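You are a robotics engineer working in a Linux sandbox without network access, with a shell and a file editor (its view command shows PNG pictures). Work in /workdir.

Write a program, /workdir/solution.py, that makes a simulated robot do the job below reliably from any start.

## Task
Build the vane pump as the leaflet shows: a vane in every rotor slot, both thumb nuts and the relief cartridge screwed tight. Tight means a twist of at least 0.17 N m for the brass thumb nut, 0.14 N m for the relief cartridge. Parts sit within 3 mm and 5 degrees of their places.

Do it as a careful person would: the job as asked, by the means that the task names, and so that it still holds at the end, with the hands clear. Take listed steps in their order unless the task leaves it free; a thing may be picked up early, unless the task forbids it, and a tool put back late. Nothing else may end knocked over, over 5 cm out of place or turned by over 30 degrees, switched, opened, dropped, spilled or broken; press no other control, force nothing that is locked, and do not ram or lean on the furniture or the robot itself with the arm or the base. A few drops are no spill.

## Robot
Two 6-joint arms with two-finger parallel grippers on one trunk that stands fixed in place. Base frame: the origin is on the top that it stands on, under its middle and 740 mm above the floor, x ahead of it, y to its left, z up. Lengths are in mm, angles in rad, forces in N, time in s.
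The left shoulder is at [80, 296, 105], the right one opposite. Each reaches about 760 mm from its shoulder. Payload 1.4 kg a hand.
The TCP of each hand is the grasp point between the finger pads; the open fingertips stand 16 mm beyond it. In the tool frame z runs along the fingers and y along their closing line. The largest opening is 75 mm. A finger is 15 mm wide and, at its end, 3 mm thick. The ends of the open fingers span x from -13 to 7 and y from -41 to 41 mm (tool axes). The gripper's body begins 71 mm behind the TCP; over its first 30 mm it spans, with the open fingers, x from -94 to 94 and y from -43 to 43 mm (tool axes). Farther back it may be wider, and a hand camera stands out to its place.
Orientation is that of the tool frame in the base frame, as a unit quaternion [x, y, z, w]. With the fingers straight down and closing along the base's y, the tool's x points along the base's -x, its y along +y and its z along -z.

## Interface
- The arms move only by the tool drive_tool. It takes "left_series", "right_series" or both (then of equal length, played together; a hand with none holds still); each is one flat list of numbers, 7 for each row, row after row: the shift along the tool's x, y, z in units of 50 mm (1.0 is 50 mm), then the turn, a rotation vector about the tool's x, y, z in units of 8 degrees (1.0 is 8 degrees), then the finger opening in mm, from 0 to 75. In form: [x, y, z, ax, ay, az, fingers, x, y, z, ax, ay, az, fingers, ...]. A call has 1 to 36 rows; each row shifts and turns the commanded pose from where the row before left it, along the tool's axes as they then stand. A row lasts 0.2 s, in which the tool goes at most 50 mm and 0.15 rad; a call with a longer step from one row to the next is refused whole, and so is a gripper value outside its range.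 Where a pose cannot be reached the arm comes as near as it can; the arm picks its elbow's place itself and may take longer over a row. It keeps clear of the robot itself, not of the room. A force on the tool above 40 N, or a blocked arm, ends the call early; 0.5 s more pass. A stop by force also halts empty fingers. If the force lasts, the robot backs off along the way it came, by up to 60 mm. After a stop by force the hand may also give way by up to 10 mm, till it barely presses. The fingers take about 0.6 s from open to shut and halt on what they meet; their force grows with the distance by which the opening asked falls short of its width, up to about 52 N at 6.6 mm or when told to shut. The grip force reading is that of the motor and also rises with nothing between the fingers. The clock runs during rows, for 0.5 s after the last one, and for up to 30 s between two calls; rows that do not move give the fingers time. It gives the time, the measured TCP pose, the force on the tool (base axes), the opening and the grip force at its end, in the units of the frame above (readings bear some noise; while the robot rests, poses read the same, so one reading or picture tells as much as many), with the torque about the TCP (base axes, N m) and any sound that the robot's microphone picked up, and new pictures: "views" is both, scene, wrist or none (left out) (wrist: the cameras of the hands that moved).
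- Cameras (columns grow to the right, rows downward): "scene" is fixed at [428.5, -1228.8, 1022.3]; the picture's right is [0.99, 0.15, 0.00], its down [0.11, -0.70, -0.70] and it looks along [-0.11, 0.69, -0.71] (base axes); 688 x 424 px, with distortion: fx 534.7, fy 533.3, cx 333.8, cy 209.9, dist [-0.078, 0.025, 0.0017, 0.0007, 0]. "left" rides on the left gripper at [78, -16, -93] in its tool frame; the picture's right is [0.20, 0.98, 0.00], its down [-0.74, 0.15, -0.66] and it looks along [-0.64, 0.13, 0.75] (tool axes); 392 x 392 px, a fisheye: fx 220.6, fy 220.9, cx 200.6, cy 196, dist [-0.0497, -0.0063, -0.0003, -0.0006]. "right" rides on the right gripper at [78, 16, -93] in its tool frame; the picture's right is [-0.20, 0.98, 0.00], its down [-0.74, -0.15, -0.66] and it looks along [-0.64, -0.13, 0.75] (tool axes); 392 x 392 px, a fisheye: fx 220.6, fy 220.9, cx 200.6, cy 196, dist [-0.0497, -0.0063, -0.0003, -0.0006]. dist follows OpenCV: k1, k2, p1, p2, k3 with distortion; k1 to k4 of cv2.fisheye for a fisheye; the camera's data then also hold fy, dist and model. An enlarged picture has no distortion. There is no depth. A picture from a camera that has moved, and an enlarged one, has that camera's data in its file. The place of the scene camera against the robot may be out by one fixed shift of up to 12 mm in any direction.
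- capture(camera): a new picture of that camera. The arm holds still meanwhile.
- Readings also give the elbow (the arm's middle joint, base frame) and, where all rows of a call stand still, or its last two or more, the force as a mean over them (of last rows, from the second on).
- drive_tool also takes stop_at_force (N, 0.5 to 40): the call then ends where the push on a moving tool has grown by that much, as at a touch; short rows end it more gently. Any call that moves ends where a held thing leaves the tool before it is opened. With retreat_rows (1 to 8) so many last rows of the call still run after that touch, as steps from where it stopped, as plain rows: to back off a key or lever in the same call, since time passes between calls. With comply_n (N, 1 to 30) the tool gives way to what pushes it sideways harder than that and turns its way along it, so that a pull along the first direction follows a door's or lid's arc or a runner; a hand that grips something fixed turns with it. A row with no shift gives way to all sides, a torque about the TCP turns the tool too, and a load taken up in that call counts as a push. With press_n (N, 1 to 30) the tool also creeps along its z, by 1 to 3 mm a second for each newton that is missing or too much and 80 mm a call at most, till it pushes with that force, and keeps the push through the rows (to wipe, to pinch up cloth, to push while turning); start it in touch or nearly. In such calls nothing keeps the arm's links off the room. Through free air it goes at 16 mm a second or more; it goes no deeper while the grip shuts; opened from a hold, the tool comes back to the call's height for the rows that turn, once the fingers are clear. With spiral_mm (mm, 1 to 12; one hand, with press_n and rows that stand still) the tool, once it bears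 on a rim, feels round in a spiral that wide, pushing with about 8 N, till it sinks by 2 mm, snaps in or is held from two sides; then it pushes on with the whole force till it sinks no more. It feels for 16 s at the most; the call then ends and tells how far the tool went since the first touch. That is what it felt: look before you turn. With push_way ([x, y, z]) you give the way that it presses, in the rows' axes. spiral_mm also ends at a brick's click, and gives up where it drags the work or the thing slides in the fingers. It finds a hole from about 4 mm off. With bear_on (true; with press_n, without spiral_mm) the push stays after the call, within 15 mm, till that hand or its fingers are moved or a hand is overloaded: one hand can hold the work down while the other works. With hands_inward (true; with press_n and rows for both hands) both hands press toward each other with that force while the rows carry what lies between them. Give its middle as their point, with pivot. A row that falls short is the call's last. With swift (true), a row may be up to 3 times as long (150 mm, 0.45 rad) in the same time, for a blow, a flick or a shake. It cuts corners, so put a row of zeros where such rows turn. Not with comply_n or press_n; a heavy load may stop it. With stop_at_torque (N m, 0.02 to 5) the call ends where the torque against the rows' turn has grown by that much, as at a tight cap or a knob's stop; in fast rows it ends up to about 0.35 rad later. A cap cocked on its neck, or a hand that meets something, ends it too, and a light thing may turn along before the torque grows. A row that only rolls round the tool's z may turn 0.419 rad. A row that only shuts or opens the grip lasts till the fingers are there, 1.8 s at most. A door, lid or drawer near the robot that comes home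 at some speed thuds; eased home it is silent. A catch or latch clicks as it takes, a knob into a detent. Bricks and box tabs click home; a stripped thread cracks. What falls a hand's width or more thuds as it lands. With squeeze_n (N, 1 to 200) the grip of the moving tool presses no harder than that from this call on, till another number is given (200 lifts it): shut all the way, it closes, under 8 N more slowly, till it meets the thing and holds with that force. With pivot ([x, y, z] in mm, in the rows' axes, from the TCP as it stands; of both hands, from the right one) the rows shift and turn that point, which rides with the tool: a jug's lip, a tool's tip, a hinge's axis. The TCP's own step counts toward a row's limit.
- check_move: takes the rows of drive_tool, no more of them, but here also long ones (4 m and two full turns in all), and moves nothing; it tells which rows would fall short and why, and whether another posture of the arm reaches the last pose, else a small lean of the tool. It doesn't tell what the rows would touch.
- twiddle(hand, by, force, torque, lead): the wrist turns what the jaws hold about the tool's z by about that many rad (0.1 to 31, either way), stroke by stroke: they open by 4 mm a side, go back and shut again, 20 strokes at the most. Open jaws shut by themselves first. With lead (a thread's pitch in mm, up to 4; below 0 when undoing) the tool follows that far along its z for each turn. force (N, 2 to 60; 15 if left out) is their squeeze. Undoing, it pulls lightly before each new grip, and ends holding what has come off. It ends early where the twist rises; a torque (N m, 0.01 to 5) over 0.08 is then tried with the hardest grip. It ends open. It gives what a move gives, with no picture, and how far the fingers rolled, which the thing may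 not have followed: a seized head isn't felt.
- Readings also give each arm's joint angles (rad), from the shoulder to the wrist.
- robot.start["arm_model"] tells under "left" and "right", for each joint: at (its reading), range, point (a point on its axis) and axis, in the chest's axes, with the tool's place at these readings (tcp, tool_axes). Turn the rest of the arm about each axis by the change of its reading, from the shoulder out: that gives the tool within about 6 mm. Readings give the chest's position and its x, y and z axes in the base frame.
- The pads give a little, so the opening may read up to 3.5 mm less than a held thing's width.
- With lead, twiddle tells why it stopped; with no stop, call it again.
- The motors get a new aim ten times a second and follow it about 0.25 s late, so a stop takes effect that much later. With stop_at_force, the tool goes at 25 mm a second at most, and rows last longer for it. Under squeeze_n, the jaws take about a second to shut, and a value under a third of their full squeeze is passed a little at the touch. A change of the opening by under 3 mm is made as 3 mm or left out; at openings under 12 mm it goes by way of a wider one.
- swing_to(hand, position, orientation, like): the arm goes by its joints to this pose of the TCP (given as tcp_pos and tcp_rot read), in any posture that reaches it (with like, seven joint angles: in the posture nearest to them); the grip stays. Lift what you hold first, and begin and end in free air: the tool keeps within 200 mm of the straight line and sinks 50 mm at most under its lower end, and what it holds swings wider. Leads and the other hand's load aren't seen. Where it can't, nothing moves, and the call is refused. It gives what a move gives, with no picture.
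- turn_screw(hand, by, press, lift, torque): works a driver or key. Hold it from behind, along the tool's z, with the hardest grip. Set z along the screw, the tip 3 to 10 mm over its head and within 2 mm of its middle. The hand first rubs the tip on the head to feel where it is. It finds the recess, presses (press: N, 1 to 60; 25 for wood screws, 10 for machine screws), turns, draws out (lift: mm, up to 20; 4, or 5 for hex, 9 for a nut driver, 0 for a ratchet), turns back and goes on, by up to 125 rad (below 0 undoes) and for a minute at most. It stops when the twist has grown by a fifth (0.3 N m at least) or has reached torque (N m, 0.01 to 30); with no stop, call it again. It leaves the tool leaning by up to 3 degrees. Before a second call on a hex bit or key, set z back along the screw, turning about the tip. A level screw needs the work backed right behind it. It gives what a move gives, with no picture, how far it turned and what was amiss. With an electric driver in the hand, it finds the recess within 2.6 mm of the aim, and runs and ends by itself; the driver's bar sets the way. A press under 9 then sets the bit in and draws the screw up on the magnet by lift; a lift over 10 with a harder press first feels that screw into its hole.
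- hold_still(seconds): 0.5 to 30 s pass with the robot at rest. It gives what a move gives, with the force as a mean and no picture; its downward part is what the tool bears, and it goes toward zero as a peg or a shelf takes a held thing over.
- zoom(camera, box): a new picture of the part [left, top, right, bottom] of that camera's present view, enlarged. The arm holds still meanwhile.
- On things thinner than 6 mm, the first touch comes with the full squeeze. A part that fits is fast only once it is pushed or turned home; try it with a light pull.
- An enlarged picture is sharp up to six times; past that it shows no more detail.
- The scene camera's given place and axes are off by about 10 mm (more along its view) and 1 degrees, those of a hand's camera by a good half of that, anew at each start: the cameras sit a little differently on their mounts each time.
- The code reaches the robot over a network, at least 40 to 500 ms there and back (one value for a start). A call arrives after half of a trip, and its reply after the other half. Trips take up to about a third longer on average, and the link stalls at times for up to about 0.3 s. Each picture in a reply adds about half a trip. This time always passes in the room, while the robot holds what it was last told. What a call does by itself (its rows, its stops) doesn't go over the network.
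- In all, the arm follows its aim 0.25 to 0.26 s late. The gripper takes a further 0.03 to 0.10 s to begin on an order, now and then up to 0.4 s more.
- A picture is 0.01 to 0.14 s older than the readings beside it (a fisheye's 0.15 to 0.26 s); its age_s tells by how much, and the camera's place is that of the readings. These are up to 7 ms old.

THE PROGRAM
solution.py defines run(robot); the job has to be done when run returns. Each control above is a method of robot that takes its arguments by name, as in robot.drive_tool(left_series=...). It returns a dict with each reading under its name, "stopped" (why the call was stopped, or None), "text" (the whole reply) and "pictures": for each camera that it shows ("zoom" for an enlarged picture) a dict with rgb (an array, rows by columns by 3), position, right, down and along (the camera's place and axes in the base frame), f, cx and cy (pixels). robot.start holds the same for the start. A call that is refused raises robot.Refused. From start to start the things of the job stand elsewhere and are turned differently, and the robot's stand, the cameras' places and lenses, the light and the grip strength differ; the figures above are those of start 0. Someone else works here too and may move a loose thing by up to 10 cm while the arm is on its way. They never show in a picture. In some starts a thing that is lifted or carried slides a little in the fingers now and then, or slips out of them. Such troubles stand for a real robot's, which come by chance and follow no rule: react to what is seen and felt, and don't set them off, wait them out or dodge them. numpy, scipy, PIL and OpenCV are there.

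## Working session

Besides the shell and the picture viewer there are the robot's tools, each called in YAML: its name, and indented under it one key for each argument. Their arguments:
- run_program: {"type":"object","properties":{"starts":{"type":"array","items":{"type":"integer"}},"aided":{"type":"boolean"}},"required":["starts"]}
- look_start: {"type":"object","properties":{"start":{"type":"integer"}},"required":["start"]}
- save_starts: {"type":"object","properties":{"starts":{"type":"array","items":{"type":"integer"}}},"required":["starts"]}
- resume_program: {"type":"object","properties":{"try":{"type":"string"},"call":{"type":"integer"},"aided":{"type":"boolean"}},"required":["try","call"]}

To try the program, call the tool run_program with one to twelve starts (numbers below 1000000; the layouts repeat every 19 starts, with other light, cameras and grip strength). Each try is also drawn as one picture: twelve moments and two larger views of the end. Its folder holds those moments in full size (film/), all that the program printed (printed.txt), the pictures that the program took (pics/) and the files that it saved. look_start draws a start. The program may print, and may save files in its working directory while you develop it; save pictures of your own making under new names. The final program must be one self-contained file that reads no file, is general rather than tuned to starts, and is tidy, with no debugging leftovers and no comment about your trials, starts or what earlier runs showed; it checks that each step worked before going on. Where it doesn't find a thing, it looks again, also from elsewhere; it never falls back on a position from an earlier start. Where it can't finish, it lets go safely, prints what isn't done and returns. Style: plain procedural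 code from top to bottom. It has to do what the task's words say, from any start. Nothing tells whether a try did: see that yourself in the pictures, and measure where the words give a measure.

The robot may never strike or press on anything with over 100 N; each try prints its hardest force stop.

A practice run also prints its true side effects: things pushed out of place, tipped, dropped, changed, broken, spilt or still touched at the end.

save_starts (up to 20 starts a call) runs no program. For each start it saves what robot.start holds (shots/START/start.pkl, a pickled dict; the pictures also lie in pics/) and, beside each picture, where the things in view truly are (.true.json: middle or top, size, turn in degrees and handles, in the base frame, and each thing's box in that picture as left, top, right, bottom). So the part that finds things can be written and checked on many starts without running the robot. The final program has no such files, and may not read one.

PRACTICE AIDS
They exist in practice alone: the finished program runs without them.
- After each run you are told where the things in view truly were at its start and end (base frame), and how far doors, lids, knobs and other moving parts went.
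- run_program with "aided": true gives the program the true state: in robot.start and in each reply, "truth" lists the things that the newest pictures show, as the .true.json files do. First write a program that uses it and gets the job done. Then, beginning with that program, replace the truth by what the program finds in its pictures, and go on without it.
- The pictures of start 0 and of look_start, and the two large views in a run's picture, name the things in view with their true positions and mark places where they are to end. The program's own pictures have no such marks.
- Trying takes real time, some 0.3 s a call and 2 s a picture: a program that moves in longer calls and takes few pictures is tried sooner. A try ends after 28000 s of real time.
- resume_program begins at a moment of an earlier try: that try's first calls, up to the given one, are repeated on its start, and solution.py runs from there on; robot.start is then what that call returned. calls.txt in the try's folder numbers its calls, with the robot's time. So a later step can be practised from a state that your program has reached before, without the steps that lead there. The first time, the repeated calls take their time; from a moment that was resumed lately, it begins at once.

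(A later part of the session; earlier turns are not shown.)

```bash
cd /workdir; cat src/c_*.py src/d_*.py
```

```text
# ---------------------------------------------------------------- fitting shapes to pictures
# A view is an enlarged picture (which has no distortion) with the pose of its camera.

def make_view(picture, camera):
    rgb = np.asarray(picture['rgb'])[..., :3]
    return Record(rgb=rgb, T=camera, f=picture['f'], centre=np.array([picture['cx'], picture['cy']]), edges=None)


def slopes(rgb):
    """How steeply the colour changes at each pixel, and in which direction."""
    smooth = cv2.GaussianBlur(np.asarray(rgb, np.float32), (0, 0), 0.7)
    gx, gy = (cv2.Scharr(smooth, cv2.CV_32F, dx, 1 - dx, scale=1 / 32) for dx in (1, 0))
    xx, xy, yy = (gx * gx).sum(2), (gx * gy).sum(2), (gy * gy).sum(2)
    return np.sqrt(np.hypot(xx - yy, 2 * xy)), 0.5 * np.arctan2(2 * xy, xx - yy)


def project(view, points):
    d = (points - view.T[:3, 3]) @ view.T[:3, :3]
    return view.centre + view.f * d[..., :2] / np.maximum(d[..., 2:], 1e-3)


def in_picture(view, uv, margin=2):
    return ((uv > margin) & (uv < np.array(view.rgb.shape[1::-1]) - 1 - margin)).all(-1)


def sample(image, uv):
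    """The image's values at a list or a grid of places."""
    uv = np.asarray(uv, np.float32)
    if uv.ndim == 2:
        grid = np.resize(uv, (len(uv) // 1000 + 1, 1000, 2))
        return sample(image, grid).reshape(-1, *image.shape[2:])[:len(uv)]
    return cv2.remap(image, uv[..., 0], uv[..., 1], cv2.INTER_LINEAR, borderMode=cv2.BORDER_REPLICATE)


def seen_edges(eye, shape, T, screens=()):
    """The rows of the shape's edge table that show to the eye when the shape is at T."""
    back = inv(T)
    e = shape.edges
    to_eye = unit(moved(back, eye) - e[:, :3])
    a, b = (to_eye * e[:, 6:9]).sum(1), (to_eye * e[:, 9:12]).sum(1)
    e = e[(a * b < 0) | ((e[:, 12] > 0) & (a > 0.08) & (b > 0.08))]
    e = e[~hidden(moved(back, eye), e[:, :3] + 3 * e[:, 13:] * unit(moved(back, eye) - e[:, :3]), shape.solids)]
    return e[~hidden(eye, moved(T, e[:, :3]), [s for screen in screens for s in screen.solids])]


def picture_edges(view):
    """The edge points of the picture, with their normals and how clear each is (0 to 1)."""
    if view.edges is None:
        size, angle = slopes(view.rgb)
        grain = max(2., 3 * np.percentile(size[::3, ::3], 35))
        j, i = np.nonzero((size > grain) & (size > 0.3 * cv2.dilate(size, np.ones((5, 5)))))
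        uv, normals = np.c_[i, j].astype(float), np.c_[np.cos(angle[j, i]), np.sin(angle[j, i])]
        left, right = (sample(size, (uv + s * normals)) for s in (-1, 1))
        mid = size[j, i]
        peak = (mid > left) & (mid >= right) & in_picture(view, uv)
        uv += normals * (0.5 * (left - right) / np.minimum(left + right - 2 * mid, -1e-6))[:, None]
        clear = (mid[peak] - 0.8 * grain) / (mid[peak] + 0.8 * grain)
        view.edges = Record(uv=uv[peak], normals=normals[peak], clear=clear, tree=cKDTree(uv[peak]))
    return view.edges


def pair_edges(view, rows, T, reach):
    """Pairs the edge rows of a shape at T with the picture's edge points within reach pixels."""
    points = moved(T, rows[:, :3])
    uv = project(view, points)
    along = project(view, points + rows[:, 3:6] @ T[:3, :3].T) - uv
    half = norm(along, axis=1)
    across = unit(along[:, ::-1] * [1, -1])
    edges = picture_edges(view)
    lists = edges.tree.query_ball_point(uv, np.hypot(half, reach))
    i = np.repeat(np.arange(len(uv)), [len(near) for near in lists])
    j = np.concatenate([[], *lists]).astype(int)
    d = edges.uv[j] - uv[i]
    agree = (edges.normals[j] * across[i]).sum(1) ** 2
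    keep = (abs((d * along[i]).sum(1)) <= half[i] ** 2) & (agree > 0.8)
    i, j, d, agree = i[keep], j[keep], d[keep], agree[keep]
    to_camera = inv(view.T) @ T
    c = moved(to_camera, rows[:, :3])
    pull = np.c_[across, -(across * c[:, :2]).sum(1) / c[:, 2]] * view.f / c[:, 2:] @ to_camera[:3, :3]
    return Record(J=np.c_[pull, np.cross(rows[:, :3], pull)], length=2 * half, row=i, point=j,
                  offset=(d * across[i]).sum(1), clear=edges.clear[j] * np.minimum(1, 8 * (agree - 0.8)))


def pair_weights(pairs, moves, width):
    """How much each pair counts once the rows have moved across themselves by so many pixels."""
    near = np.exp(-0.5 * ((pairs.offset - moves[pairs.row]) / width) ** 2)
    weights = pairs.clear * near / (np.bincount(pairs.point, near)[pairs.point] + 0.15)
    claimed = np.bincount(pairs.row, weights, len(moves))
    return weights / np.maximum(claimed / (pairs.length + 0.5), 1)[pairs.row]


def fit(sights, T, spread, widths=(5, 3, 2, 1.3, 0.9, 0.7), anchor=None):
    """Moves a thing from T till its edges lie on those of the pictures.

    A sight is a view, the thing's shape in it, and the shapes that may hide it there.
    spread is how far (mm and rad, in the shape's axes) it may plausibly be from the anchor, or
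    from T. The result holds the pose and its covariance, the length in pixels of the edges that
    should show, and the share of them that was found.
    """
    anchor = T if anchor is None else anchor
    prior = np.diag(1 / np.asarray(spread, float) ** 2)
    result = Record(T=T, score=0., length=0., cov=inv(prior))
    for width in widths:
        paired = []
        for view, shape, screens in sights:
            rows = seen_edges(view.T[:3, 3], shape, T, screens)
            rows = rows[in_picture(view, project(view, moved(T, rows[:, :3])))]
            if len(rows):
                paired.append(pair_edges(view, rows, T, 3 * width + 1))
        if not paired:
            return result
        length = sum(pairs.length.sum() for pairs in paired)
        noise = width ** 2 * max(5., length / 150)
        away, step = twist(inv(anchor) @ T), np.zeros(6)
        for _ in range(6):
            info, push = prior, -prior @ away
            for pairs in paired:
                weights = pair_weights(pairs, pairs.J @ step, width) / noise
                info = info + (pairs.J.T * np.bincount(pairs.row, weights, len(pairs.J))) @ pairs.J
                push = push + pairs.J.T @ np.bincount(pairs.row, weights * pairs.offset, len(pairs.J))
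            step = np.linalg.solve(info, push)
        T = T @ pose(step[:3], step[3:])
        found = sum(pair_weights(pairs, pairs.J @ step, 0.6).sum() for pairs in paired)
        result = Record(T=T, score=found / length, length=length, cov=inv(info))
    return result


def top_view(view, centre, half, z, grain):
    """The picture as seen from above on the level z, and which of its pixels are real."""
    ticks = np.arange(-int(half / grain), int(half / grain) + 1) * grain
    x, y = np.meshgrid(centre[0] + ticks, centre[1] + ticks)
    uv = project(view, np.dstack([x, y, np.full_like(x, z)]))
    shrink = grain * view.f / norm(view.T[:3, 3] - [*centre[:2], z])
    rgb = cv2.GaussianBlur(view.rgb, (0, 0), 0.35 * shrink) if shrink > 1.5 else view.rgb
    return sample(rgb, uv.clip(-9, 2000)), in_picture(view, uv)


def direction_maps(rgb, real):
    """For each of 12 directions, how clearly an edge of that direction runs near each pixel."""
    size, angle = slopes(rgb)
    ridge = size > 0.75 * cv2.dilate(size, np.ones((3, 3)))
    clear = np.maximum(size - 1.5, 0) * ridge * real
    clear = clear / (clear + 6)
    maps = []
    for k in range(12):
        m = (clear * np.cos(angle - k * PI / 12) ** 12).astype(np.float32)
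        m = cv2.GaussianBlur(cv2.dilate(m, np.ones((2, 2)), anchor=(k % 2, k % 2)), (0, 0), 0.9)
        maps.append(m - 0.5 * cv2.blur(m, (15, 15)))
    return maps


def search(view, shape, T, radius, turns, grain, screens=(), keep=3):
    """The best poses for the shape within radius of T, level with it and turned by one of turns."""
    eye = view.T[:3, 3]
    corners = moved(T, corners_of(shape))
    z = corners[:, 2].mean()
    layouts = []
    for turn in turns:
        U = pose(T[:3, 3], (0, 0, turn)) @ shift(*-T[:3, 3]) @ T
        rows = seen_edges(eye, shape, U, screens)
        rows = rows[::len(rows) // 250 + 1]
        ends = [moved(U, rows[:, :3] + s * rows[:, 3:6]) - eye for s in (0, 0.1)]
        a, b = (eye[:2] + e[:, :2] * (z - eye[2]) / np.minimum(e[:, 2:], -1) for e in ends)
        directions = np.round(np.arctan2((a - b)[:, 0], (b - a)[:, 1]) / (PI / 12)).astype(int) % 12
        layouts.append((U, np.round((a - T[:2, 3]) / grain).astype(int).clip(-300, 300), directions))
    r = int(radius / grain) + 1
    n = r + max(abs(cells).max(initial=0) for _, cells, _ in layouts) + 1
    maps = direction_maps(*top_view(view, T[:2, 3], (n + 0.5) * grain, z, grain))
    scores = np.zeros((len(layouts), 2 * r + 1, 2 * r + 1), np.float32)
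    for score, (_, cells, directions) in zip(scores, layouts):
        for (i, j), k in zip(cells + n - r, directions):
            score += maps[k][j:j + 2 * r + 1, i:i + 2 * r + 1]
        score /= max(len(cells), 1)
    best = []
    for _ in range(keep):
        k, j, i = np.unravel_index(scores.argmax(), scores.shape)
        best.append((scores[k, j, i], shift((i - r) * grain, (j - r) * grain) @ layouts[k][0]))
        scores[max(k - 2, 0):k + 3, max(j - 4, 0):j + 5, max(i - 4, 0):i + 5] = -1
    return best


# ---------------------------------------------------------------- the arms
# Joints, from the shoulder out: swing, shoulder, elbow, wrist pitch, wrist yaw, roll.

LOWEST = np.array([-2.5, -1.5, 0.32, -1.5, -1.5, -2.02])
HIGHEST = np.array([2.5, 2.0, 3.0, 1.505, 1.5, 2.02])
AXES = (2, 1, 1, 1, 0, 2)
UPPER_ARM, FOREARM, WRIST, HAND = 264., (245., 60.), 74., np.array([44., 0., 166.3])
FRICTION = np.array([5.5, 15.5, 12.5, 8.5, 9.5, 10.5]) / 1000  # how far a joint trails its command
BACKLASH = np.array([2.7, 1., 0.1, 1.1, 2., 2.2]) / 1000
STIFFNESS = np.array([80., 80., 80., 10., 10., 10.]) * 1000  # N mm / rad
DOWN = rot_y(PI)

world = Record()


def other_arm(arm):
    return world.arms[arm is world.arms[0]]


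def link_poses(arm, q):
    """The frames of the six joints, and last that of the tool."""
    frames = [shift(*arm.base) @ rot_z(q[0])]
    frames.append(frames[-1] @ shift(20) @ rot_y(q[1]))
    frames.append(frames[-1] @ shift(0, 0, UPPER_ARM) @ rot_y(q[2] - PI / 2))
    frames.append(frames[-1] @ shift(FOREARM[0], 0, FOREARM[1]) @ rot_y(q[3] - PI / 2))
    frames.append(frames[-1] @ shift(0, 0, -WRIST) @ rot_x(q[4]))
    frames.append(frames[-1] @ rot_z(q[5]))
    return frames + [frames[-1] @ DOWN @ shift(*HAND)]


def tool_pose(arm, q):
    return link_poses(arm, q)[-1]


def joints_for(arm, T):
    """The joint angles that put the tool at T; not numbers where the arm is too short."""
    w = T[:3, 3] - T[:3, :3] @ HAND - arm.base
    swing = np.arctan2(w[1], w[0])
    M = rot_z(-swing) @ T @ DOWN
    pitch = np.arctan2(M[0, 2], M[2, 2])
    out, up = np.hypot(w[0], w[1]) - 20 + WRIST * sin(pitch), w[2] + WRIST * cos(pitch)
    fore = np.hypot(*FOREARM)
    bend = (out ** 2 + up ** 2 - UPPER_ARM ** 2 - fore ** 2) / (2 * UPPER_ARM * fore)
    if abs(bend) > 1:
        return np.full(6, np.nan)
    bend = np.arccos(bend)
    shoulder = np.arctan2(out, up) - np.arctan2(fore * sin(bend), UPPER_ARM + fore * cos(bend))
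    elbow = bend + np.arctan2(FOREARM[1], FOREARM[0])
    return np.array([swing, shoulder, elbow, pitch + PI - shoulder - elbow,
                     -np.arcsin(np.clip(M[1, 2], -1, 1)), np.arctan2(M[1, 0], M[1, 1])])


def joint_torques(frames, point, force, first=0):
    """What a force at a point of the arm, beyond joint number first, does to the joints up to it."""
    levers = np.array([point - F[:3, 3] for F in frames[:6]])
    axes = np.array([F[:3, k] for F, k in zip(frames, AXES)])
    return (np.cross(levers, force) * axes).sum(1) * (np.arange(6) <= first)


def joint_errors(arm, q, belief=None):
    """How far the true joint angles lie from those read: six offsets, and sag under the arm's weight."""
    errors = (world.belief if belief is None else belief)[arm.slots]
    frames = link_poses(arm, q)
    weights = [(1, (frames[1] + frames[2])[:3, 3] / 2, 12), (2, (frames[2] + frames[3])[:3, 3] / 2, 10),
               (4, frames[4][:3, 3], 9), (5, moved(frames[6], (-30, 0, -100)), 9)]
    load = sum(joint_torques(frames, point, -weight * UP, joint) for joint, point, weight in weights) / 1000
    return errors[:6] + load * [0, errors[6], errors[7], errors[8], errors[8], 0]


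def true_joints(arm, belief=None):
    return arm.read - arm.play + joint_errors(arm, arm.read, belief)


def hand_pose(arm, belief=None):
    return tool_pose(arm, true_joints(arm, belief))


def slack(arm, q):
    """How far the true angles q are from the nearest stop of a joint; below zero beyond it."""
    if np.isnan(q[0]):
        return -1.
    errors = world.belief[arm.slots]
    read = q - errors[:6] - np.array([0, 8, 0, 0, 0, 0]) * errors[6] - np.array([0, 0, 5.6, 0, 0, 0]) * errors[7]
    return min((read - LOWEST).min(), (HIGHEST - read).min(), (q - LOWEST).min() + 0.015, (HIGHEST - q).min() + 0.015)


def camera_pose(picture):
    axes = np.c_[picture['right'], picture['down'], picture['along']]
    return pose(picture['position'], Rotation.from_matrix(axes).as_rotvec())


def read_joints(arm, reply):
    """The joint angles of a reply, refined by the place of the tool that comes with them."""
    j = reply[arm.name + '_joint angles']
    T = tool_pose(arm, [-arm.side * j[0], j[1], j[3], j[4], arm.side * (j[5] - PI / 2), arm.side * j[6]])
    T[:3, 3] += 0.7 * (reply[arm.name + '_tcp_pos'] - T[:3, 3])
    return joints_for(arm, T)


def take_reading(reply):
    world.reply = reply
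    for arm in world.arms:
        q = read_joints(arm, reply)
        arm.play = np.clip(arm.play + q - arm.read, -BACKLASH, BACKLASH)
        arm.read, arm.width = q, reply[arm.name + '_width']
    return reply


def new_arm(name, side, start):
    arm = Record(name=name, side=side, base=np.round(start['chest position']) + [60, 300 * side, 0], grip=75.,
                 held=None, doubt=25., lessons=[], play=np.zeros(6), bias=np.zeros(6), friction=FRICTION.copy(), heading=np.zeros(6),
                 lens=start['pictures'][name], slots=slice(3, 12) if side > 0 else slice(12, 21))
    arm.read = arm.aim = read_joints(arm, start)
    arm.mount = inv(tool_pose(arm, arm.read)) @ camera_pose(arm.lens)
    return arm


def send(arm, aims, grip=None, **options):
    """Commands these joint angles one after another, in as many rows as it takes."""
    arm.grip = arm.grip if grip is None else float(np.clip(grip, 0, 75))
    rows, T = [], tool_pose(arm, arm.aim)
    for aim in aims:
        aim = np.clip(aim, LOWEST - 0.025, HIGHEST + 0.025)
        d = twist(inv(T) @ tool_pose(arm, aim))
        n = int(max(norm(d[:3]) / 42, norm(d[3:]) / 0.13)) + 1
        for k in range(1, n + 1):
            U = tool_pose(arm, arm.aim + (aim - arm.aim) * k / n)
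            d = twist(inv(T) @ U)
            rows.append([*d[:3] / 50, *d[3:] / (8 * DEG), arm.grip])
            T = U
        arm.aim = aim
    for k in range(0, len(rows), 36):
        series = {arm.name + '_series': [round(float(x), 7) for row in rows[k:k + 36] for x in row]}
        reply = take_reading(world.robot.drive_tool(**series, **options))
        if reply['stopped']:
            anchor(arm)
            raise Trouble('the %s arm was stopped: %s' % (arm.name, reply['stopped']))
    return reply


def anchor(arm):
    """Sets the command to where the arm is, for the robot changes it at a stop and in its own motions."""
    arm.aim = arm.read.clip(LOWEST, HIGHEST)
    T = tool_pose(arm, arm.aim)
    try:
        world.robot.swing_to(hand=arm.name, position=T[:3, 3].tolist(), like=world.reply[arm.name + '_joint angles'],
                             orientation=Rotation.from_matrix(T[:3, :3]).as_quat().tolist())
    except world.robot.Refused:
        pass
    take_reading(world.robot.hold_still(seconds=0.5))
```

```bash
cd /workdir; cat src/e_*.py
```

```text
# ---------------------------------------------------------------- keeping clear of things
# An arm is taken as a set of balls (x, y, z, radius), and all else as convex solids whose faces
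# look along BEARINGS.

BEARINGS = np.vstack([np.c_[circle(cos(a), n), np.full(n, sin(a))]
                      for a, n in ((0, 16), (29.2 * DEG, 8), (60 * DEG, 4), (PI / 2, 1))])
LEVERS = np.array([450, 450, 350, 260, 200, 110])  # how far a rad of each joint moves the hand
MARGIN = 14.
CLUTTER = 30.  # loose things stay below this height


def bounds(points, yaw=0., grow=0.):
    normals = BEARINGS @ rot_z(yaw)[:3, :3].T
    return np.c_[normals, -(points @ normals.T).max(0) - grow]


def level_bounds(z):
    return np.tile([0, 0, 1, -z], (len(BEARINGS), 1))


def balls_between(a, b, radius, n):
    return np.c_[np.linspace(a, b, n), np.full(n, radius)]


def moved_balls(T, balls):
    return np.c_[moved(T, balls[:, :3]), balls[:, 3]]


def ball_gap(a, b):
    return (norm(a[:, None, :3] - b[:, :3], axis=2) - a[:, 3:] - b[:, 3]).min()


def link_balls(frames):
    """Balls for the base and upper arm (the first seven), the forearm and the wrist."""
    base, shoulder, elbow, pitch, yaw = (F[:3, 3] for F in frames[:5])
    return np.vstack([[*base[:2], 85, 50], balls_between(shoulder, elbow, 46, 6), balls_between(elbow, pitch, 52, 6),
                      balls_between(pitch, yaw, 45, 2)])


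def hand_balls(arm, opening, load=None):
    """Balls for the hand at this opening and for the points of its load, in the tool frame."""
    rows = [[x, y, -83, 24] for x in (-76, -54, -32, -10) for y in (-30, 0, 30)]
    rows += [[-44, 0, -122, 38], [-44, 0, -152, 38], [20, 0, -112, 20], [50, 0, -108, 22], [*arm.mount[:3, 3], 26]]
    for z in (14.8, 11, 6, 0, -7, -14, -22, -32, -44, -57):
        front, pad, outer, back = (np.interp(-z, -FINGER[:, 0], column) for column in FINGER.T[1:])
        for s in np.linspace(0, 1, int((front - back) / (4.5 + (16 - z) / 8)) + 2):
            r = max(1.2, (outer - pad) / 2 * (1 - 0.7 * s))
            x = front - r / 2 + s * (back - front + r)
            rows += [[x, side * (opening / 2 + pad + r), z, r] for side in (-1, 1)]
    return np.vstack([rows] + ([] if load is None else [np.c_[load, np.zeros(len(load))]]))


def box_grid(shape):
    """Points that fill the box round a shape."""
    corners = corners_of(shape)
    ticks = [np.linspace(a, b, int((b - a) / 13) + 2) for a, b in zip(corners.min(0), corners.max(0))]
    return np.array(list(product(*ticks)))


def room_for(arm, opening=None, but=(), floor=CLUTTER):
    """What the arm has to keep clear of, apart from the things in but."""
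    mast = np.vstack([np.c_[circle(r, x=x), np.full(24, z)] for x, z, r in ((0, 70, 48), (-60, 700, 30), (-300, 700, 30))])
    solids = [level_bounds(floor), bounds(mast)]
    solids += [bounds(np.c_[rectangle(100, 220, *a.base[:2]), np.full(4, 26)]) for a in world.arms]
    for thing in world.things:
        if thing not in but and thing.in_hand is None:
            solids += [bounds(moved(thing.T, corners), yaw_of(thing.T), thing.doubt) for corners in thing.kind.blocks]
    other = other_arm(arm)
    frames = link_poses(other, true_joints(other))
    load = None if arm.held in (None, *but) else moved(arm.held.in_hand, box_grid(arm.held.kind.shape))
    return Record(planes=np.vstack(solids).astype(np.float32).T,
                  hand=hand_balls(arm, arm.width if opening is None else opening, load),
                  other=np.r_[link_balls(frames), moved_balls(frames[6], hand_balls(other, other.width)[:17]),
                              [[*moved(frames[6], (-15, y, -20)), 42] for y in (-30, 30)]])


def gaps(arm, q, room):
    """How far the arm at q is from each solid of the room, from the other arm and from itself."""
    frames = link_poses(arm, q)
    links, hand = link_balls(frames), moved_balls(frames[6], room.hand)
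    balls = np.r_[links[2:], hand].astype(np.float32)
    depth = (balls[:, :3] @ room.planes[:3] + room.planes[3]).reshape(len(balls), -1, len(BEARINGS)).max(2)
    return np.r_[(depth - balls[:, 3:]).min(0), ball_gap(balls, room.other) - 40, ball_gap(hand, links[:6]) - 5]


def distance(a, b):
    return norm((a - b) * LEVERS)


def way_is_free(arm, a, b, room, ends):
    """Whether the straight way between joint angles keeps the margin, or gains it near the ends."""
    n = int(distance(a, b) / 14) + 2
    for k in sorted(range(n), key=lambda k: -(k & -k)):
        q = a + (b - a) * k / (n - 1)
        need = np.min([gap - 1.5 + 0.15 * distance(q, end) for end, gap in ends], axis=0).clip(None, MARGIN)
        if (gaps(arm, q, room) < need).any():
            return False
    return True


def raised(arm, q, height):
    """The joint angles that lift the tool so much higher, leaning it outward where they must."""
    T = shift(0, 0, height) @ tool_pose(arm, q)
    outward = rot_z(q[0])
    for lean in np.arange(0, 0.9, 0.05):
        U = shift(*T[:3, 3]) @ outward @ rot_y(-lean) @ outward.T @ shift(*-T[:3, 3]) @ T
        up = joints_for(arm, U)
        if slack(arm, up) > 0:
            return up
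    return q


def tucked(swing, roll=0.):
    return np.array([swing, -0.42, 1.82, 1.42, 0, roll])


def route(arm, goal, start=None):
    """Joint angles by way of which the arm gets to the goal, or None."""
    start = true_joints(arm) if start is None else start
    room = room_for(arm)
    ends = [(q, gaps(arm, q, room)) for q in (start, goal)]
    stops = [[q, *(raised(arm, q, h) for h in (25, 55, 100)), tucked(q[0], q[5]), tucked(q[0])] for q in (start, goal)]
    lift = max(tool_pose(arm, q)[2, 3] for q in (start, goal))
    for q, own in zip((start, goal), stops):
        own += [raised(arm, q, lift + h - tool_pose(arm, q)[2, 3]) for h in (0, 25)]
    chance = np.random.default_rng(0)
    known = {}

    def free(a, b):
        key = a.tobytes() + b.tobytes()
        if key not in known:
            known[key] = way_is_free(arm, a, b, room, ends)
        return known[key]

    for _ in range(4):
        ways = [[start, a, b, goal] for a, b in product(*stops)]
        for way in sorted(ways, key=lambda way: sum(map(distance, way, way[1:]))):
            if free(*way[:2]) and free(*way[2:]) and free(*way[1:3]):
                return [b for a, b in zip(way, way[1:]) if distance(a, b) > 0.5]
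        for own in stops:
            guesses = [own[chance.integers(len(own))] + chance.normal(0, [0.3, 0.3, 0.3, 0.3, 0.15, 0.6]) for _ in range(10)]
            own += [q for q in guesses if slack(arm, q) > 0]
    return None


# ---------------------------------------------------------------- moving
# The joints trail their command by their friction, so the command is put ahead by that much.

def load_droop(arm, q):
    """How far the weight of the held thing pulls the joints from their command."""
    if arm.held is None:
        return 0
    frames = link_poses(arm, q)
    return joint_torques(frames, frames[6][:3, 3], -arm.held.kind.weight * UP, 5) / STIFFNESS


def follow(arm, path, grip=None, **options):
    """Moves through a list of true joint angles, a row for each."""
    aims, last = [], true_joints(arm)
    for q in path:
        arm.heading = np.where(abs(q - last) > 3e-4, np.sign(q - last), arm.heading)
        lead = arm.bias + arm.heading * (arm.friction + BACKLASH)
        aims.append(q - joint_errors(arm, q) - load_droop(arm, q) + lead)
        last = q
    return send(arm, aims, grip, **options)


def travel(arm, goal, grip=None):
    """Moves through free air to the true joint angles goal, and learns how the joints trail."""
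    way = None if np.isnan(goal[0]) else route(arm, goal)
    if way is None:
        raise Trouble('the %s arm finds no free way' % arm.name)
    path, last_leg = [true_joints(arm)], np.zeros(6)
    for q in way:
        last_leg = q - path[-1]
        n = int(max(distance(path[-1], q) / 42, abs(last_leg).max() / 0.12)) + 2
        path += [path[-1] + last_leg * sin(PI / 2 * (k + 1) / (n + 1)) ** 2 / sin(PI / 2 * n / (n + 1)) ** 2
                 for k in range(n)]
    follow(arm, path[1:] + [goal], grip)
    if abs(arm.read - arm.aim - load_droop(arm, goal)).max() > 0.06:
        anchor(arm)
        raise Trouble('the %s arm fell short' % arm.name)
    short = (goal - true_joints(arm)).clip(-0.012, 0.012) * (abs(last_leg) > 0.04)
    arm.bias = arm.bias + 0.12 * short
    arm.friction = (arm.friction + 0.06 * short * arm.heading).clip(0.6 * FRICTION, 1.5 * FRICTION)


def line(arm, T, step=10., grip=None, start=None, **options):
    """Moves the tool straight to T, by so many mm a row."""
    start = hand_pose(arm) if start is None else start
    d = twist(inv(start) @ T)
    n = int(max(norm(d[:3]), 80 * norm(d[3:])) / step) + 1
    path = [joints_for(arm, blend(start, T, k / n)) for k in range(1, n + 1)]
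    if np.isnan(path).any():
        raise Trouble('a place is beyond the reach of the %s arm' % arm.name)
    return follow(arm, path + path[-1:], grip, **options)


def nudge(arm, step, boost=0., rows=2):
    """Moves some joints by small true angles and leaves the others slack."""
    heading = np.sign(step)
    arm.heading = np.where(heading, heading, arm.heading)
    lead = heading * (arm.friction * (1 + boost) + BACKLASH) - arm.play * abs(heading)
    rest = arm.read + arm.bias - load_droop(arm, arm.read)
    return send(arm, [rest + lead + step * min(k + 1, rows - 1) / (rows - 1) for k in range(rows)])


JOINT_SETS = [np.flatnonzero(used) for used in product((0, 1), repeat=6) if 0 < sum(used) < 6]


def settle(arm, goal, point, tolerance, tries=8):
    """Nudges the joints till a point of the tool is where it would be at the true angles goal.

    tolerance is how far it may be off sideways and in height (mm), in tilt and in turn (rad).
    Returns the miss that is left, in tolerances.
    """
    frames = link_poses(arm, goal)
    axes = np.array([F[:3, k] for F, k in zip(frames, AXES)])
    levers = moved(frames[6], point) - [F[:3, 3] for F in frames[:6]]
    J = np.r_[np.cross(axes, levers).T, axes.T] / np.repeat(tolerance, (2, 1, 2, 1))[:, None]
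    boost = np.zeros(6)
    for _ in range(tries):
        before = true_joints(arm)
        miss = J @ (goal - before)
        if norm(miss) < 1:
            break
        if norm(miss) > 25:
            raise Trouble('the %s hand is far from where it was sent' % arm.name)
        plans = [(joints, np.linalg.lstsq(J[:, joints], miss, rcond=None)[0]) for joints in JOINT_SETS]
        joints, angles = min(plans, key=lambda p: norm(J[:, p[0]] @ p[1] - miss) ** 2 + norm(J[:, p[0]] * 0.0012) ** 2
                             + (p[1] @ p[1]) * 300)
        step = np.zeros(6)
        step[joints] = angles
        nudge(arm, step, boost * (np.sign(step) == arm.heading))
        boost = np.where((true_joints(arm) - before) * step < 0.3 * step ** 2, boost + 0.2, 0)
    return norm(J @ (goal - true_joints(arm)))


def set_grip(arm, opening, **options):
    return send(arm, [arm.aim], opening, **options)
```

```bash
cd /workdir; cat src/f_*.py src/g_*.py
```

```text
# ---------------------------------------------------------------- taking pictures

def lens_pixels(lens, rays):
    """Where rays (x / z, y / z) fall in a camera's own, distorted picture."""
    K = np.array([[lens['f'], 0, lens['cx']], [0, lens['fy'], lens['cy']], [0, 0, 1]])
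    rays = np.array(rays, float).reshape(1, -1, 2)
    if lens['model'] == 'fisheye':
        return cv2.fisheye.distortPoints(rays, K, np.array(lens['dist'], float))[0]
    points = np.c_[rays[0], np.ones(rays.shape[1])]
    return cv2.projectPoints(points, np.zeros(3), np.zeros(3), K, np.array(lens['dist'], float))[0][:, 0]


def lens_rays(lens, pixels):
    K = np.array([[lens['f'], 0, lens['cx']], [0, lens['fy'], lens['cy']], [0, 0, 1]])
    undistort = cv2.fisheye.undistortPoints if lens['model'] == 'fisheye' else cv2.undistortPoints
    return undistort(np.array(pixels, float).reshape(1, -1, 2), K, np.array(lens['dist'], float)).reshape(-1, 2)


def enlarge(name, lens, camera, points):
    """An enlarged picture of just that part of a camera's view in which the points lie."""
    d = moved(inv(camera), points)
    rays = (d[:, :2] / np.maximum(d[:, 2:], 1)).clip(-1.9, 1.9)
    middle, half = (rays.min(0) + rays.max(0)) / 2, np.maximum(np.ptp(rays, axis=0) / 2, 0.05)
    if lens['model'] == 'fisheye':
        half = half.max()
    wanted = np.r_[middle - half, middle + half]
    last = np.array(lens['rgb'].shape[1::-1]) - 1.
    box = lens_pixels(lens, wanted).ravel()
    for _ in range(40):
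        box = np.r_[box[:2].clip(0, last - 20), box[2:].clip(20, last)]
        got = lens_rays(lens, box[[[0, 1], [2, 1], [2, 3], [0, 3]]])
        box = box + 0.6 * lens['f'] * (np.arctan(wanted) - np.arctan(np.r_[got.min(0), got.max(0)]))
    low = box[:2].clip(0, last - 20)
    box = np.r_[low, box[2:].clip(low + 20, last)]
    reply = world.robot.zoom(camera=name, box=[float(x) for x in box])
    return make_view(reply['pictures']['zoom'], camera)


def look(arm, points, hand=None):
    """A picture of the points by the hand's camera; hand is the tool's pose in the points' frame."""
    return enlarge(arm.name, arm.lens, (hand_pose(arm) if hand is None else hand) @ arm.mount, points)


def box_points(T, size):
    return moved(T, np.array(list(product((-0.5, 0.5), repeat=3))) * size)


def calibrate_mount(arm):
    """Finds where the hand's camera truly sits from the outlines of the fingers at two openings."""
    sights = []
    for opening in (25, 75):
        send(arm, [arm.aim] * 3, grip=opening)
        fingers = fingers_shape(arm.width)
        for y in (0,) if opening < 50 else (-42, 42):
            view = look(arm, box_points(shift(0, y, -5), (10, 55, 60)), np.eye(4))
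            sights.append((view, fingers, ()))
    spread = (8, 5, 8, 0.006, 0.006, 0.006)
    along = arm.mount[:3, 2]
    fits = [fit(sights, shift(*(depth * along)), spread, (30, 20, 14, 10, 7, 5, 3, 2, 1.3, 0.9), np.eye(4))
            for depth in (0, 10, -10)]
    best = max(fits, key=lambda f: f.score)
    if best.score > 0.4:
        arm.mount = inv(best.T) @ arm.mount


# ---------------------------------------------------------------- learning the arms' errors
# world.belief holds the pump's x, y and yaw, then nine errors for each arm. Each sight of the pump,
# or of a thing that stands level on the table, corrects it.

ERROR_SPREAD = [0.025] * 6 + [0.0015, 0.003, 0.005]
MODEL_NOISE = np.diag([0.5, 0.5, 0.5, 0.003, 0.003, 0.003]) ** 2


def pump_pose(belief=None):
    x, y, yaw = (world.belief if belief is None else belief)[:3]
    return shift(x, y) @ rot_z(yaw)


def levelled(T, z=0.):
    return shift(*T[:2, 3], z) @ rot_z(yaw_of(T))


def learn(arm, found, expected, rows=range(6)):
    """Corrects the belief by a fit made from the arm's present pose; expected(belief, T) is where the thing is."""
    in_hand, rows = inv(hand_pose(arm)) @ found.T, list(rows)
    if any(n >= len(rows) and distance(q, arm.read) < 60 for n, q in arm.lessons):
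        return True

    def miss(belief):
        T = hand_pose(arm, belief) @ in_hand
        return twist(inv(expected(belief, T)) @ T)[rows]

    belief, P = world.belief, world.belief_cov
    noise = (4 * found.cov + MODEL_NOISE)[np.ix_(rows, rows)]
    for _ in range(3):
        now = miss(belief)
        H = np.array([(miss(belief + 1e-5 * e) - now) / 1e-5 for e in np.eye(len(belief))]).T
        surprise = now + H @ (world.belief - belief)
        weight = inv(H @ P @ H.T + noise)
        belief = world.belief - P @ H.T @ weight @ surprise
    if surprise @ weight @ surprise > 12 * len(rows):
        return False
    world.belief, world.belief_cov = belief, P - P @ H.T @ weight @ H @ P
    found.T = hand_pose(arm) @ in_hand
    arm.lessons.append((len(rows), arm.read))
    return True


# ---------------------------------------------------------------- looking at things

def new_thing(kind, T, doubt):
    """doubt is how far (mm) the thing may be from T. A thing in a holder has its seat in the holder's frame."""
    thing = Record(kind=kind, T=T, doubt=doubt, rest=T[2, 3], in_hand=None, holder=None, seat=None, fitted=False,
                   seen_by=None)
    world.things.append(thing)
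    return thing


def things_of(kind):
    return [thing for thing in world.things if thing.kind.name == kind.name]


def seen_at(arm, thing, T, doubt=0.):
    thing.T, thing.doubt, thing.seen_by = T, doubt, arm
    for other in world.things:
        if other.holder is thing:
            seen_at(arm, other, T @ other.seat, doubt)


def screens_for(arm, thing=None):
    """The shapes that may hide the thing from the hand's camera."""
    hand = hand_pose(arm)
    if arm.held is not None:
        arm.held.T = hand @ arm.held.in_hand
    others = [other for other in world.things if other is not thing and other.kind is not COVER and other.doubt < 12]
    return [placed(hand, fingers_shape(arm.width))] + [
        placed(shift(0, 0, -2.5 * t.fitted) @ t.T, unmarked(t.kind.shape)) for t in others]


def points_of(thing, grow=0.):
    corners = corners_of(thing.kind.shape)
    return moved(thing.T, np.vstack([corners + grow * way for way in np.r_[np.eye(3), -np.eye(3)]]))


def view_joints(arm, point, away, lean=0., side=0., roll=0.):
    """The joint angles from which the camera sees the point from so far away, if they are free."""
    bearing = np.arctan2(*(point - arm.base)[1::-1])
    in_tool = arm.mount[:3, 3] + away * unit(np.array([-0.5, 0.1 * arm.side, 0.86]))
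    T = shift(*point) @ rot_z(bearing) @ rot_y(-lean) @ rot_x(side) @ rot_z(roll) @ DOWN @ shift(*-in_tool)
    q = joints_for(arm, T)
    if slack(arm, q) < 0.01 + arm.doubt / 300 or gaps(arm, q, room_for(arm)).min() < MARGIN:
        return None
    tall = [placed(t.T, unmarked(t.kind.shape)) for t in world.things
            if t.kind is LEAFLET or t.kind is PUMP and norm(point[:2] - t.T[:2, 3]) > 60]
    return None if hidden((T @ arm.mount)[:3, 3], np.array([point]), joined(*tall).solids)[0] else q


def go_to_view(arm, point, away, side=0., rolls=(0, 0.8, -0.8, 1.6, -1.6)):
    """Brings the camera to about so far from the point, as upright as it can. Tells whether it could."""
    for farther, lean, roll in product((1, 1.2, 1.5, 1.9, 2.4), (0, 0.15, 0.3, 0.5, 0.7), rolls):
        q = view_joints(arm, point, away * farther, lean, side, roll)
        if q is not None and route(arm, q) is not None:
            travel(arm, q)
            return True
    return False


def best_fit(sights, starts, spread, widths=(5, 3, 2, 1.3, 0.9, 0.7)):
    return max((fit(sights, T, spread, widths) for T in starts), key=lambda found: found.score)


def sight_pump(arm):
    """Measures where the pump is against the hand, and learns from it. Tells whether it was seen."""
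    pump = world.pump
    pump.T = pump_pose()
    view = look(arm, points_of(pump, 3 + min(pump.doubt + arm.doubt, 25)))
    screens = screens_for(arm, pump)
    sights, T = [(view, PUMP.shape, screens)], pump_pose()
    found = fit(sights, T, (4, 4, 4, 0.03, 0.03, 0.03), (8, 5, 3, 2, 1.3, 0.9, 0.7))
    if found.score < 0.33 or arm.doubt > 3:
        starts = [U for z in (0, -arm.doubt / 3, arm.doubt / 3)
                  for _, U in search(view, PUMP.shape, shift(0, 0, z) @ T, 15 + pump.doubt + arm.doubt,
                                     np.arange(-3, 4) * 2.5 * DEG, 1.5, screens, 1)]
        found = best_fit(sights, starts + [found.T], (10, 10, 15, 0.06, 0.06, 0.06), (14, 10, 7, 5, 3, 2, 1.3, 0.9, 0.7))
    note('pump', arm, view, found, T)
    if found.score < 0.25 or not learn(arm, found, lambda belief, T: pump_pose(belief)):
        return False
    seen_at(arm, pump, found.T)
    arm.doubt /= 3
    return True


def sight_thing(arm, thing, radius=10., turn=0.1):
    """Measures a thing that stands level on the table or in its holder. Tells whether it is there."""
    kind, T = thing.kind, levelled(thing.T, thing.T[2, 3] if thing.seen_by is arm else thing.rest)
    view = look(arm, points_of(thing, radius))
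    screens = screens_for(arm, thing)
    grain = max(0.3, 1.5 * norm(view.T[:3, 3] - T[:3, 3]) / view.f)
    steps = int(min(turn, kind.period / 2) * kind.radius / (2 * grain))
    turns = np.arange(-steps, steps + 1) * 2 * grain / kind.radius
    starts = [U @ spin for _, U in search(view, kind.shape, T, radius, turns, grain, screens, 2) for spin in kind.spins]
    spread = (3, 3, 2.5, 0.1 if kind is LYING_CARTRIDGE else 0.012, 0.012, 0.1)
    found = best_fit([(view, kind.shape, screens)], starts, spread, (7, 5, 3, 2, 1.3, 0.9, 0.7))
    note(kind.name, arm, view, found, thing.T)
    if found.score < 0.22:
        return False
    if kind is LYING_CARTRIDGE:
        found.T = found.T @ rot_x(-np.arctan2(found.T[2, 1], found.T[2, 2]))
    if thing.rest is not None:
        learn(arm, found, lambda belief, T: levelled(T, thing.rest), (2, 4) if kind.upright else (2, 3, 4))
    seen_at(arm, thing, found.T, max(0., (norm((view.T - T)[:3, 3]) - 220) / 35))
    return True


def lose(thing):
    """Forgets a thing and what it holds, so that it is looked for again."""
    world.things = [other for other in world.things if thing not in (other, other.holder)]
    world.last_seen = thing.T[:3, 3] * [1, 1, 0]
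    if thing.holder is not None and thing.holder.kind is HOLDER:
        thing.holder.doubt = 10.


def sight_or_lose(arm, thing, radius, turn=0.1):
    if not sight_thing(arm, thing, radius, turn):
        if not thing.fitted:
            lose(thing)
        raise Trouble('the %s is not where it was' % thing.kind.name)


def holds(arm):
    """Whether the fingers stand as wide as they did on the thing that they took."""
    return abs(arm.width - arm.held.gripped) < min(3., 0.5 * arm.held.gripped)


def sight_held(arm):
    """Measures how the held thing sits in the fingers."""
    if not holds(arm):
        raise Trouble('the %s has slipped out' % arm.held.kind.name)
    thing, pads = arm.held, hand_pose(arm) @ shift(0, 0, 12)
    thing.T = hand_pose(arm) @ thing.in_hand
    view = look(arm, points_of(thing, 5))
    fingers = [placed(hand_pose(arm), fingers_shape(arm.width))]
    near = [pads @ shift(x, 0, x) for x in (0, 1.5, -1.5)]
    far = [pads @ shift(x, 0, z) @ rot_y(a) for x, z, a in product((-4, 0, 4), (0, 4, 8), (-0.2, 0, 0.2))]
    far += [pads @ pose(turn=pads[2, :3] * a) for a in (-0.36, -0.18, 0.18, 0.36)]
    sights = [[(view, placed(inv(pads) @ thing.T @ spin, thing.kind.shape), fingers)] for spin in thing.kind.spins]
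    widths = (10, 7, 5, 3, 2, 1.3, 0.9, 0.7)
    fits = [best_fit(sight, near, (1.5, 0.5, 1.5, 0.015, 0.06, 0.03), widths) for sight in sights]
    if max(found.score for found in fits) < 0.3:
        rough = best_fit(sights[0], far, (3, 0.5, 3, 0.06, 0.15, 0.1), (20, 14) + widths)
        fits += [fit(sight, rough.T, (1.5, 0.5, 1.5, 0.015, 0.06, 0.03), widths) for sight in sights]
    found = max(fits, key=lambda found: found.score)
    T = found.T @ inv(pads) @ thing.T
    note('held ' + thing.kind.name, arm, view, Record(T=T, score=found.score, length=found.length), thing.T)
    if found.score < 0.2:
        raise Trouble('the %s does not sit in the fingers as it should' % thing.kind.name)
    thing.T, thing.in_hand = T, inv(hand_pose(arm)) @ T


def calibrate_arm(arm):
    """Looks at the pump from several sides."""
    middle = moved(world.pump.T, (20, 0, 40))
    for away, side, roll in ((300, 0, 0), (260, 0, 1.1), (250, 0.2, -1.1), (240, -0.2, 0.3), (235, 0, 1.9), (235, 0, -1.9)):
        q = next((q for lean in (0, 0.15, 0.3, 0.5, 0.7) for far in (1, 1.3)
                  if (q := view_joints(arm, middle, away * far, lean, side, roll)) is not None), None)
        if q is not None and route(arm, q) is not None:
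            travel(arm, q)
            sight_pump(arm)
    if arm.doubt > 10:
        raise Trouble('the %s camera does not see the pump' % arm.name)


def note(*_):
    pass


# ---------------------------------------------------------------- finding things

def blobs(mask, least):
    """The area and middle of each patch of the mask, largest first."""
    _, _, stats, middles = cv2.connectedComponentsWithStats(mask.astype(np.uint8))
    return [(stats[k, 4], middles[k]) for k in np.argsort(-stats[:, 4]) if k and stats[k, 4] > least]


def pumps_in(view, screens):
    """Fits the pump to each blue patch that lies before the robot."""
    centre, grain = np.array([350., 0.]), 4.
    rgb, real = top_view(view, centre, 400, 30, grain)
    r, g, b = np.moveaxis(rgb.astype(float), 2, 0)
    blue = cv2.morphologyEx((real & (b > 1.6 * r + 6) & (b > g)).astype(np.uint8), cv2.MORPH_CLOSE, np.ones((3, 3)))
    places = [centre + middle * grain - 400 for area, middle in blobs(blue, 60) if area < 2500]
    return [best_fit([(view, PUMP.shape, screens)],
                     [T for _, T in search(view, PUMP.shape, shift(*p), 60, np.arange(48) * 7.5 * DEG, 2.5, screens)],
                     (20, 20, 15, 0.04, 0.04, 0.1), (5, 3, 2, 1.3, 0.9)) for p in places[:4]]


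def leaflet_in(view, screens, T, radius):
    starts = [U for x in (-radius, radius) for _, U in
              search(view, LEAFLET.shape, T @ shift(x / 2), radius, np.arange(-7, 8) * 3 * DEG, 4., screens)]
    return best_fit([(view, LEAFLET.shape, screens)], starts, (20, 20, 10, 0.02, 0.02, 0.1), (6, 4, 3, 2, 1.5))


def wide_view(arm):
    camera = hand_pose(arm) @ arm.mount
    return look(arm, moved(camera, np.c_[rectangle(190, 190), np.full(4, 100)]))


def scene_view(points):
    return enlarge('scene', world.scene, camera_pose(world.scene), points)


def find_pump_and_leaflet():
    """Looks over the bench with all three cameras, with the arms drawn in."""
    for ahead in (0, 250, -250):
        sights = []
        for arm in world.arms:
            travel(arm, tucked(np.arctan2(ahead - arm.base[1], 320)))
        for arm in world.arms:
            sights.append((wide_view(arm), screens_for(arm)))
        sights.append((scene_view(box_points(shift(450, ahead, 130), (500, 700, 260))), []))
        pumps = [found for view, screens in sights for found in pumps_in(view, screens) if found.length > 250]
        pump = max(pumps, key=lambda found: found.score, default=None)
        if pump is None or pump.score < 0.26:
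            continue
        leaflets = [leaflet_in(view, screens, levelled(pump.T) @ shift(0, 210), 80) for view, screens in sights]
        note('first', sights, pumps, leaflets)
        leaflet = max(leaflets, key=lambda found: found.score * min(found.length / 800, 1))
        if leaflet.score > 0.2:
            world.belief[:3] = *pump.T[:2, 3], yaw_of(pump.T)
            world.pump = new_thing(PUMP, pump_pose(), 30.)
            world.leaflet = new_thing(LEAFLET, levelled(leaflet.T), 40.)
            return
    raise Trouble('the pump and its leaflet were not found')


def sight_leaflet(arm):
    leaflet = world.leaflet
    travel(arm, survey_joints(np.arctan2(*(leaflet.T[:3, 3] - arm.base)[1::-1]), True))
    view = wide_view(arm)
    found = leaflet_in(view, screens_for(arm, leaflet), leaflet.T, 40)
    note('leaflet', arm, view, found, leaflet.T)
    if found.score > 0.2:
        leaflet.T, leaflet.doubt = levelled(found.T), 10.


# What is looked for on the bench: the kind, how many there are, the least score of its fit, the area
# (mm²) of its patch, and by how much that is redder, bluer and brighter than the bench (as logarithms).
SOUGHT = [(PLATE, 1, 0.3, (1200, 7000), lambda red, blue, light: (red > 0.12) & (blue < -0.12)),
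          (NUT, 2, 0.23, (130, 1400), lambda red, blue, light: (red > 0.1) & (blue < -0.17)),
          (LYING_CARTRIDGE, 1, 0.28, (130, 2200), lambda red, blue, light: (red > 0.55) & (blue > -0.2)),
          (HOLDER, 1, 0.39, (5000, 17000), lambda red, blue, light: (red > 0.07) & (blue > -0.2)),
          (BLOCK, 1, 0.52, (1200, 5000), lambda red, blue, light: (red > 0.07) & (blue > 0.02) & (light > 0.05)),
          (RING, 1, 0.38, (1800, 11000), lambda red, blue, light: (red < 0.3) & (light < -0.5)),
          (ROTOR, 1, 0.36, (600, 4500), lambda red, blue, light: (red > 0.04) & (red < 0.35) & (blue > 0.02) | (light < -0.45)),
          (COVER, 1, 0.37, (1200, 7500), lambda red, blue, light: (blue - red > 0.1) & (light > -0.6))]
BENCH, CELL = 700, 3.5  # the half width of the bench as it is mapped round an arm, and the map's grain


def survey_joints(swing, far):
    return np.array([swing, -0.4, 1.4, 1.42, 0, 0]) if far else tucked(swing)


def missing(kind):
    number = next(number for sought, number, *_ in SOUGHT if sought.name == kind.name)
    return number - len(things_of(kind))


def bench_map(arm, view):
    """The places of the bench as this view shows them from above, their tints, and which of them show."""
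    centre = view.T[:2, 3] + 300 * unit(view.T[:2, 2])
    rgb, real = top_view(view, centre, BENCH, 10, CELL)
    ticks = (np.arange(len(real)) - len(real) // 2) * CELL
    places = np.dstack([*np.meshgrid(centre[0] + ticks, centre[1] + ticks), np.full(real.shape, 10.)])
    real &= (project(view, places)[..., 1] < 0.7 * len(view.rgb)) & (norm(places - view.T[:3, 3], axis=2) < 950)
    real &= np.min([norm(places - a.base, axis=2) for a in world.arms], axis=0) < 850
    tall = [placed(t.T, unmarked(t.kind.shape)) for t in world.things if t.kind in (PUMP, LEAFLET) or t.fitted]
    behind = np.zeros_like(real)
    behind[real] = hidden(view.T[:3, 3], places[real] - 6 * UP, joined(screens_for(arm)[0], *tall).solids)
    real &= cv2.dilate(behind.astype(np.uint8), np.ones((5, 5))) == 0
    filled = np.where(real[..., None], rgb, np.median(rgb[real], axis=0) if real.any() else 0).astype(np.uint8)
    bench = cv2.medianBlur(filled, 61) + 6.
    red, green, blue = np.moveaxis(np.log((filled + 6.) / bench), 2, 0)
    return places, (red - green, blue - green, green), real & (bench[..., 1] > 1.02 * bench[..., ::2].max(2))


def identify(arm, kind, place):
    """Fits a thing of this kind, turned any way, to an enlarged picture of the place."""
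    T, radius = shift(*place[:2], kind.rest), 12 + kind.radius / 3
    view = look(arm, box_points(shift(*place), (2 * kind.radius + radius, 2 * kind.radius + radius, 30)))
    screens = screens_for(arm)
    grain = max(kind.radius / 50, 1.5 * norm(view.T[:3, 3] - place) / view.f)
    turns = np.arange(0, kind.period, 2 * grain / kind.radius)
    starts = [U @ spin for _, U in search(view, kind.shape, T, radius, turns, grain, screens) for spin in kind.spins]
    spread = (5, 5, 3 + arm.doubt / 3, 0.1 if kind.upright else 0.02, 0.02, 0.1)
    found = best_fit([(view, kind.shape, screens)], starts, spread, (7, 5, 3, 2, 1.3, 0.9, 0.7))
    note('? ' + kind.name, arm, view, found, T)
    return view, found


def spot_things(arm):
    """Looks for the missing things from where the arm is."""
    wide = wide_view(arm)
    note('wide', arm, wide, Record(T=np.eye(4), score=0, length=0), np.eye(4))
    places, tints, real = bench_map(arm, wide)
    for kind, _, score, (least, most), has_tint in SOUGHT:
        mask = cv2.morphologyEx((has_tint(*tints) & real).astype(np.uint8), cv2.MORPH_CLOSE, np.ones((3, 3)))
        mask = cv2.morphologyEx(mask, cv2.MORPH_OPEN, np.ones((2, 2)))
        for area, middle in blobs(mask, least / CELL ** 2):
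            place = places[round(middle[1]), round(middle[0])]
            taken = any(norm(t.T[:2, 3] - place[:2]) < 0.5 * t.kind.radius + 12 for t in world.things[2:])
            if area * CELL ** 2 > most or taken or not missing(kind):
                continue
            view, found = identify(arm, kind, place)
            if found.score > score and found.length > 150:
                doubt = 2 + arm.doubt + norm(view.T[:3, 3] - place) / 50
                new_thing(kind, levelled(found.T, kind.rest), doubt)


def survey(arm, kinds):
    """Looks all round till none of these kinds is missing."""
    for far, swing in product((False, True), (0.3, -0.5, -1.3, -2., 1.1)):
        q = survey_joints(arm.side * swing, far)
        if any(map(missing, kinds)) and gaps(arm, q, room_for(arm)).min() > MARGIN and route(arm, q) is not None:
            travel(arm, q)
            spot_things(arm)


def vane_shows(view, T):
    """Whether the picture is dark red where the top of a vane at T would be."""
    uv = project(view, moved(T, list(product((-4, -2, 0, 2, 4), (-0.7, 0, 0.7), (23.5,)))))
    r, g, b = np.median(sample(view.rgb, uv), axis=0)
    note('red', r, g, b)
    return r > 1.18 * g


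def count_vanes(arm, holder):
    """Notes the vanes that stand in the holder."""
    view = look(arm, points_of(holder, 20))
    for S in IN_POCKET:
        if vane_shows(view, holder.T @ S):
            vane = new_thing(VANE, holder.T @ S, 0.)
            vane.holder, vane.seat, vane.rest, vane.seen_by = holder, S, S[2, 3], arm


def prepare(robot):
    world.robot, world.things, world.last_seen, world.scene = robot, [], None, robot.start['pictures']['scene']
    world.belief = np.r_[np.zeros(3), np.tile(np.r_[np.zeros(8), 0.01], 2)]
    world.belief_cov = np.diag(np.r_[40, 40, 0.1, ERROR_SPREAD, ERROR_SPREAD] ** 2)
    world.arms = [new_arm('left', 1, robot.start), new_arm('right', -1, robot.start)]
    take_reading(robot.start)


def ready_arms():
    for arm in world.arms:
        travel(arm, raised(arm, true_joints(arm), 25))
        travel(arm, tucked(arm.read[0]))
        calibrate_mount(arm)
```

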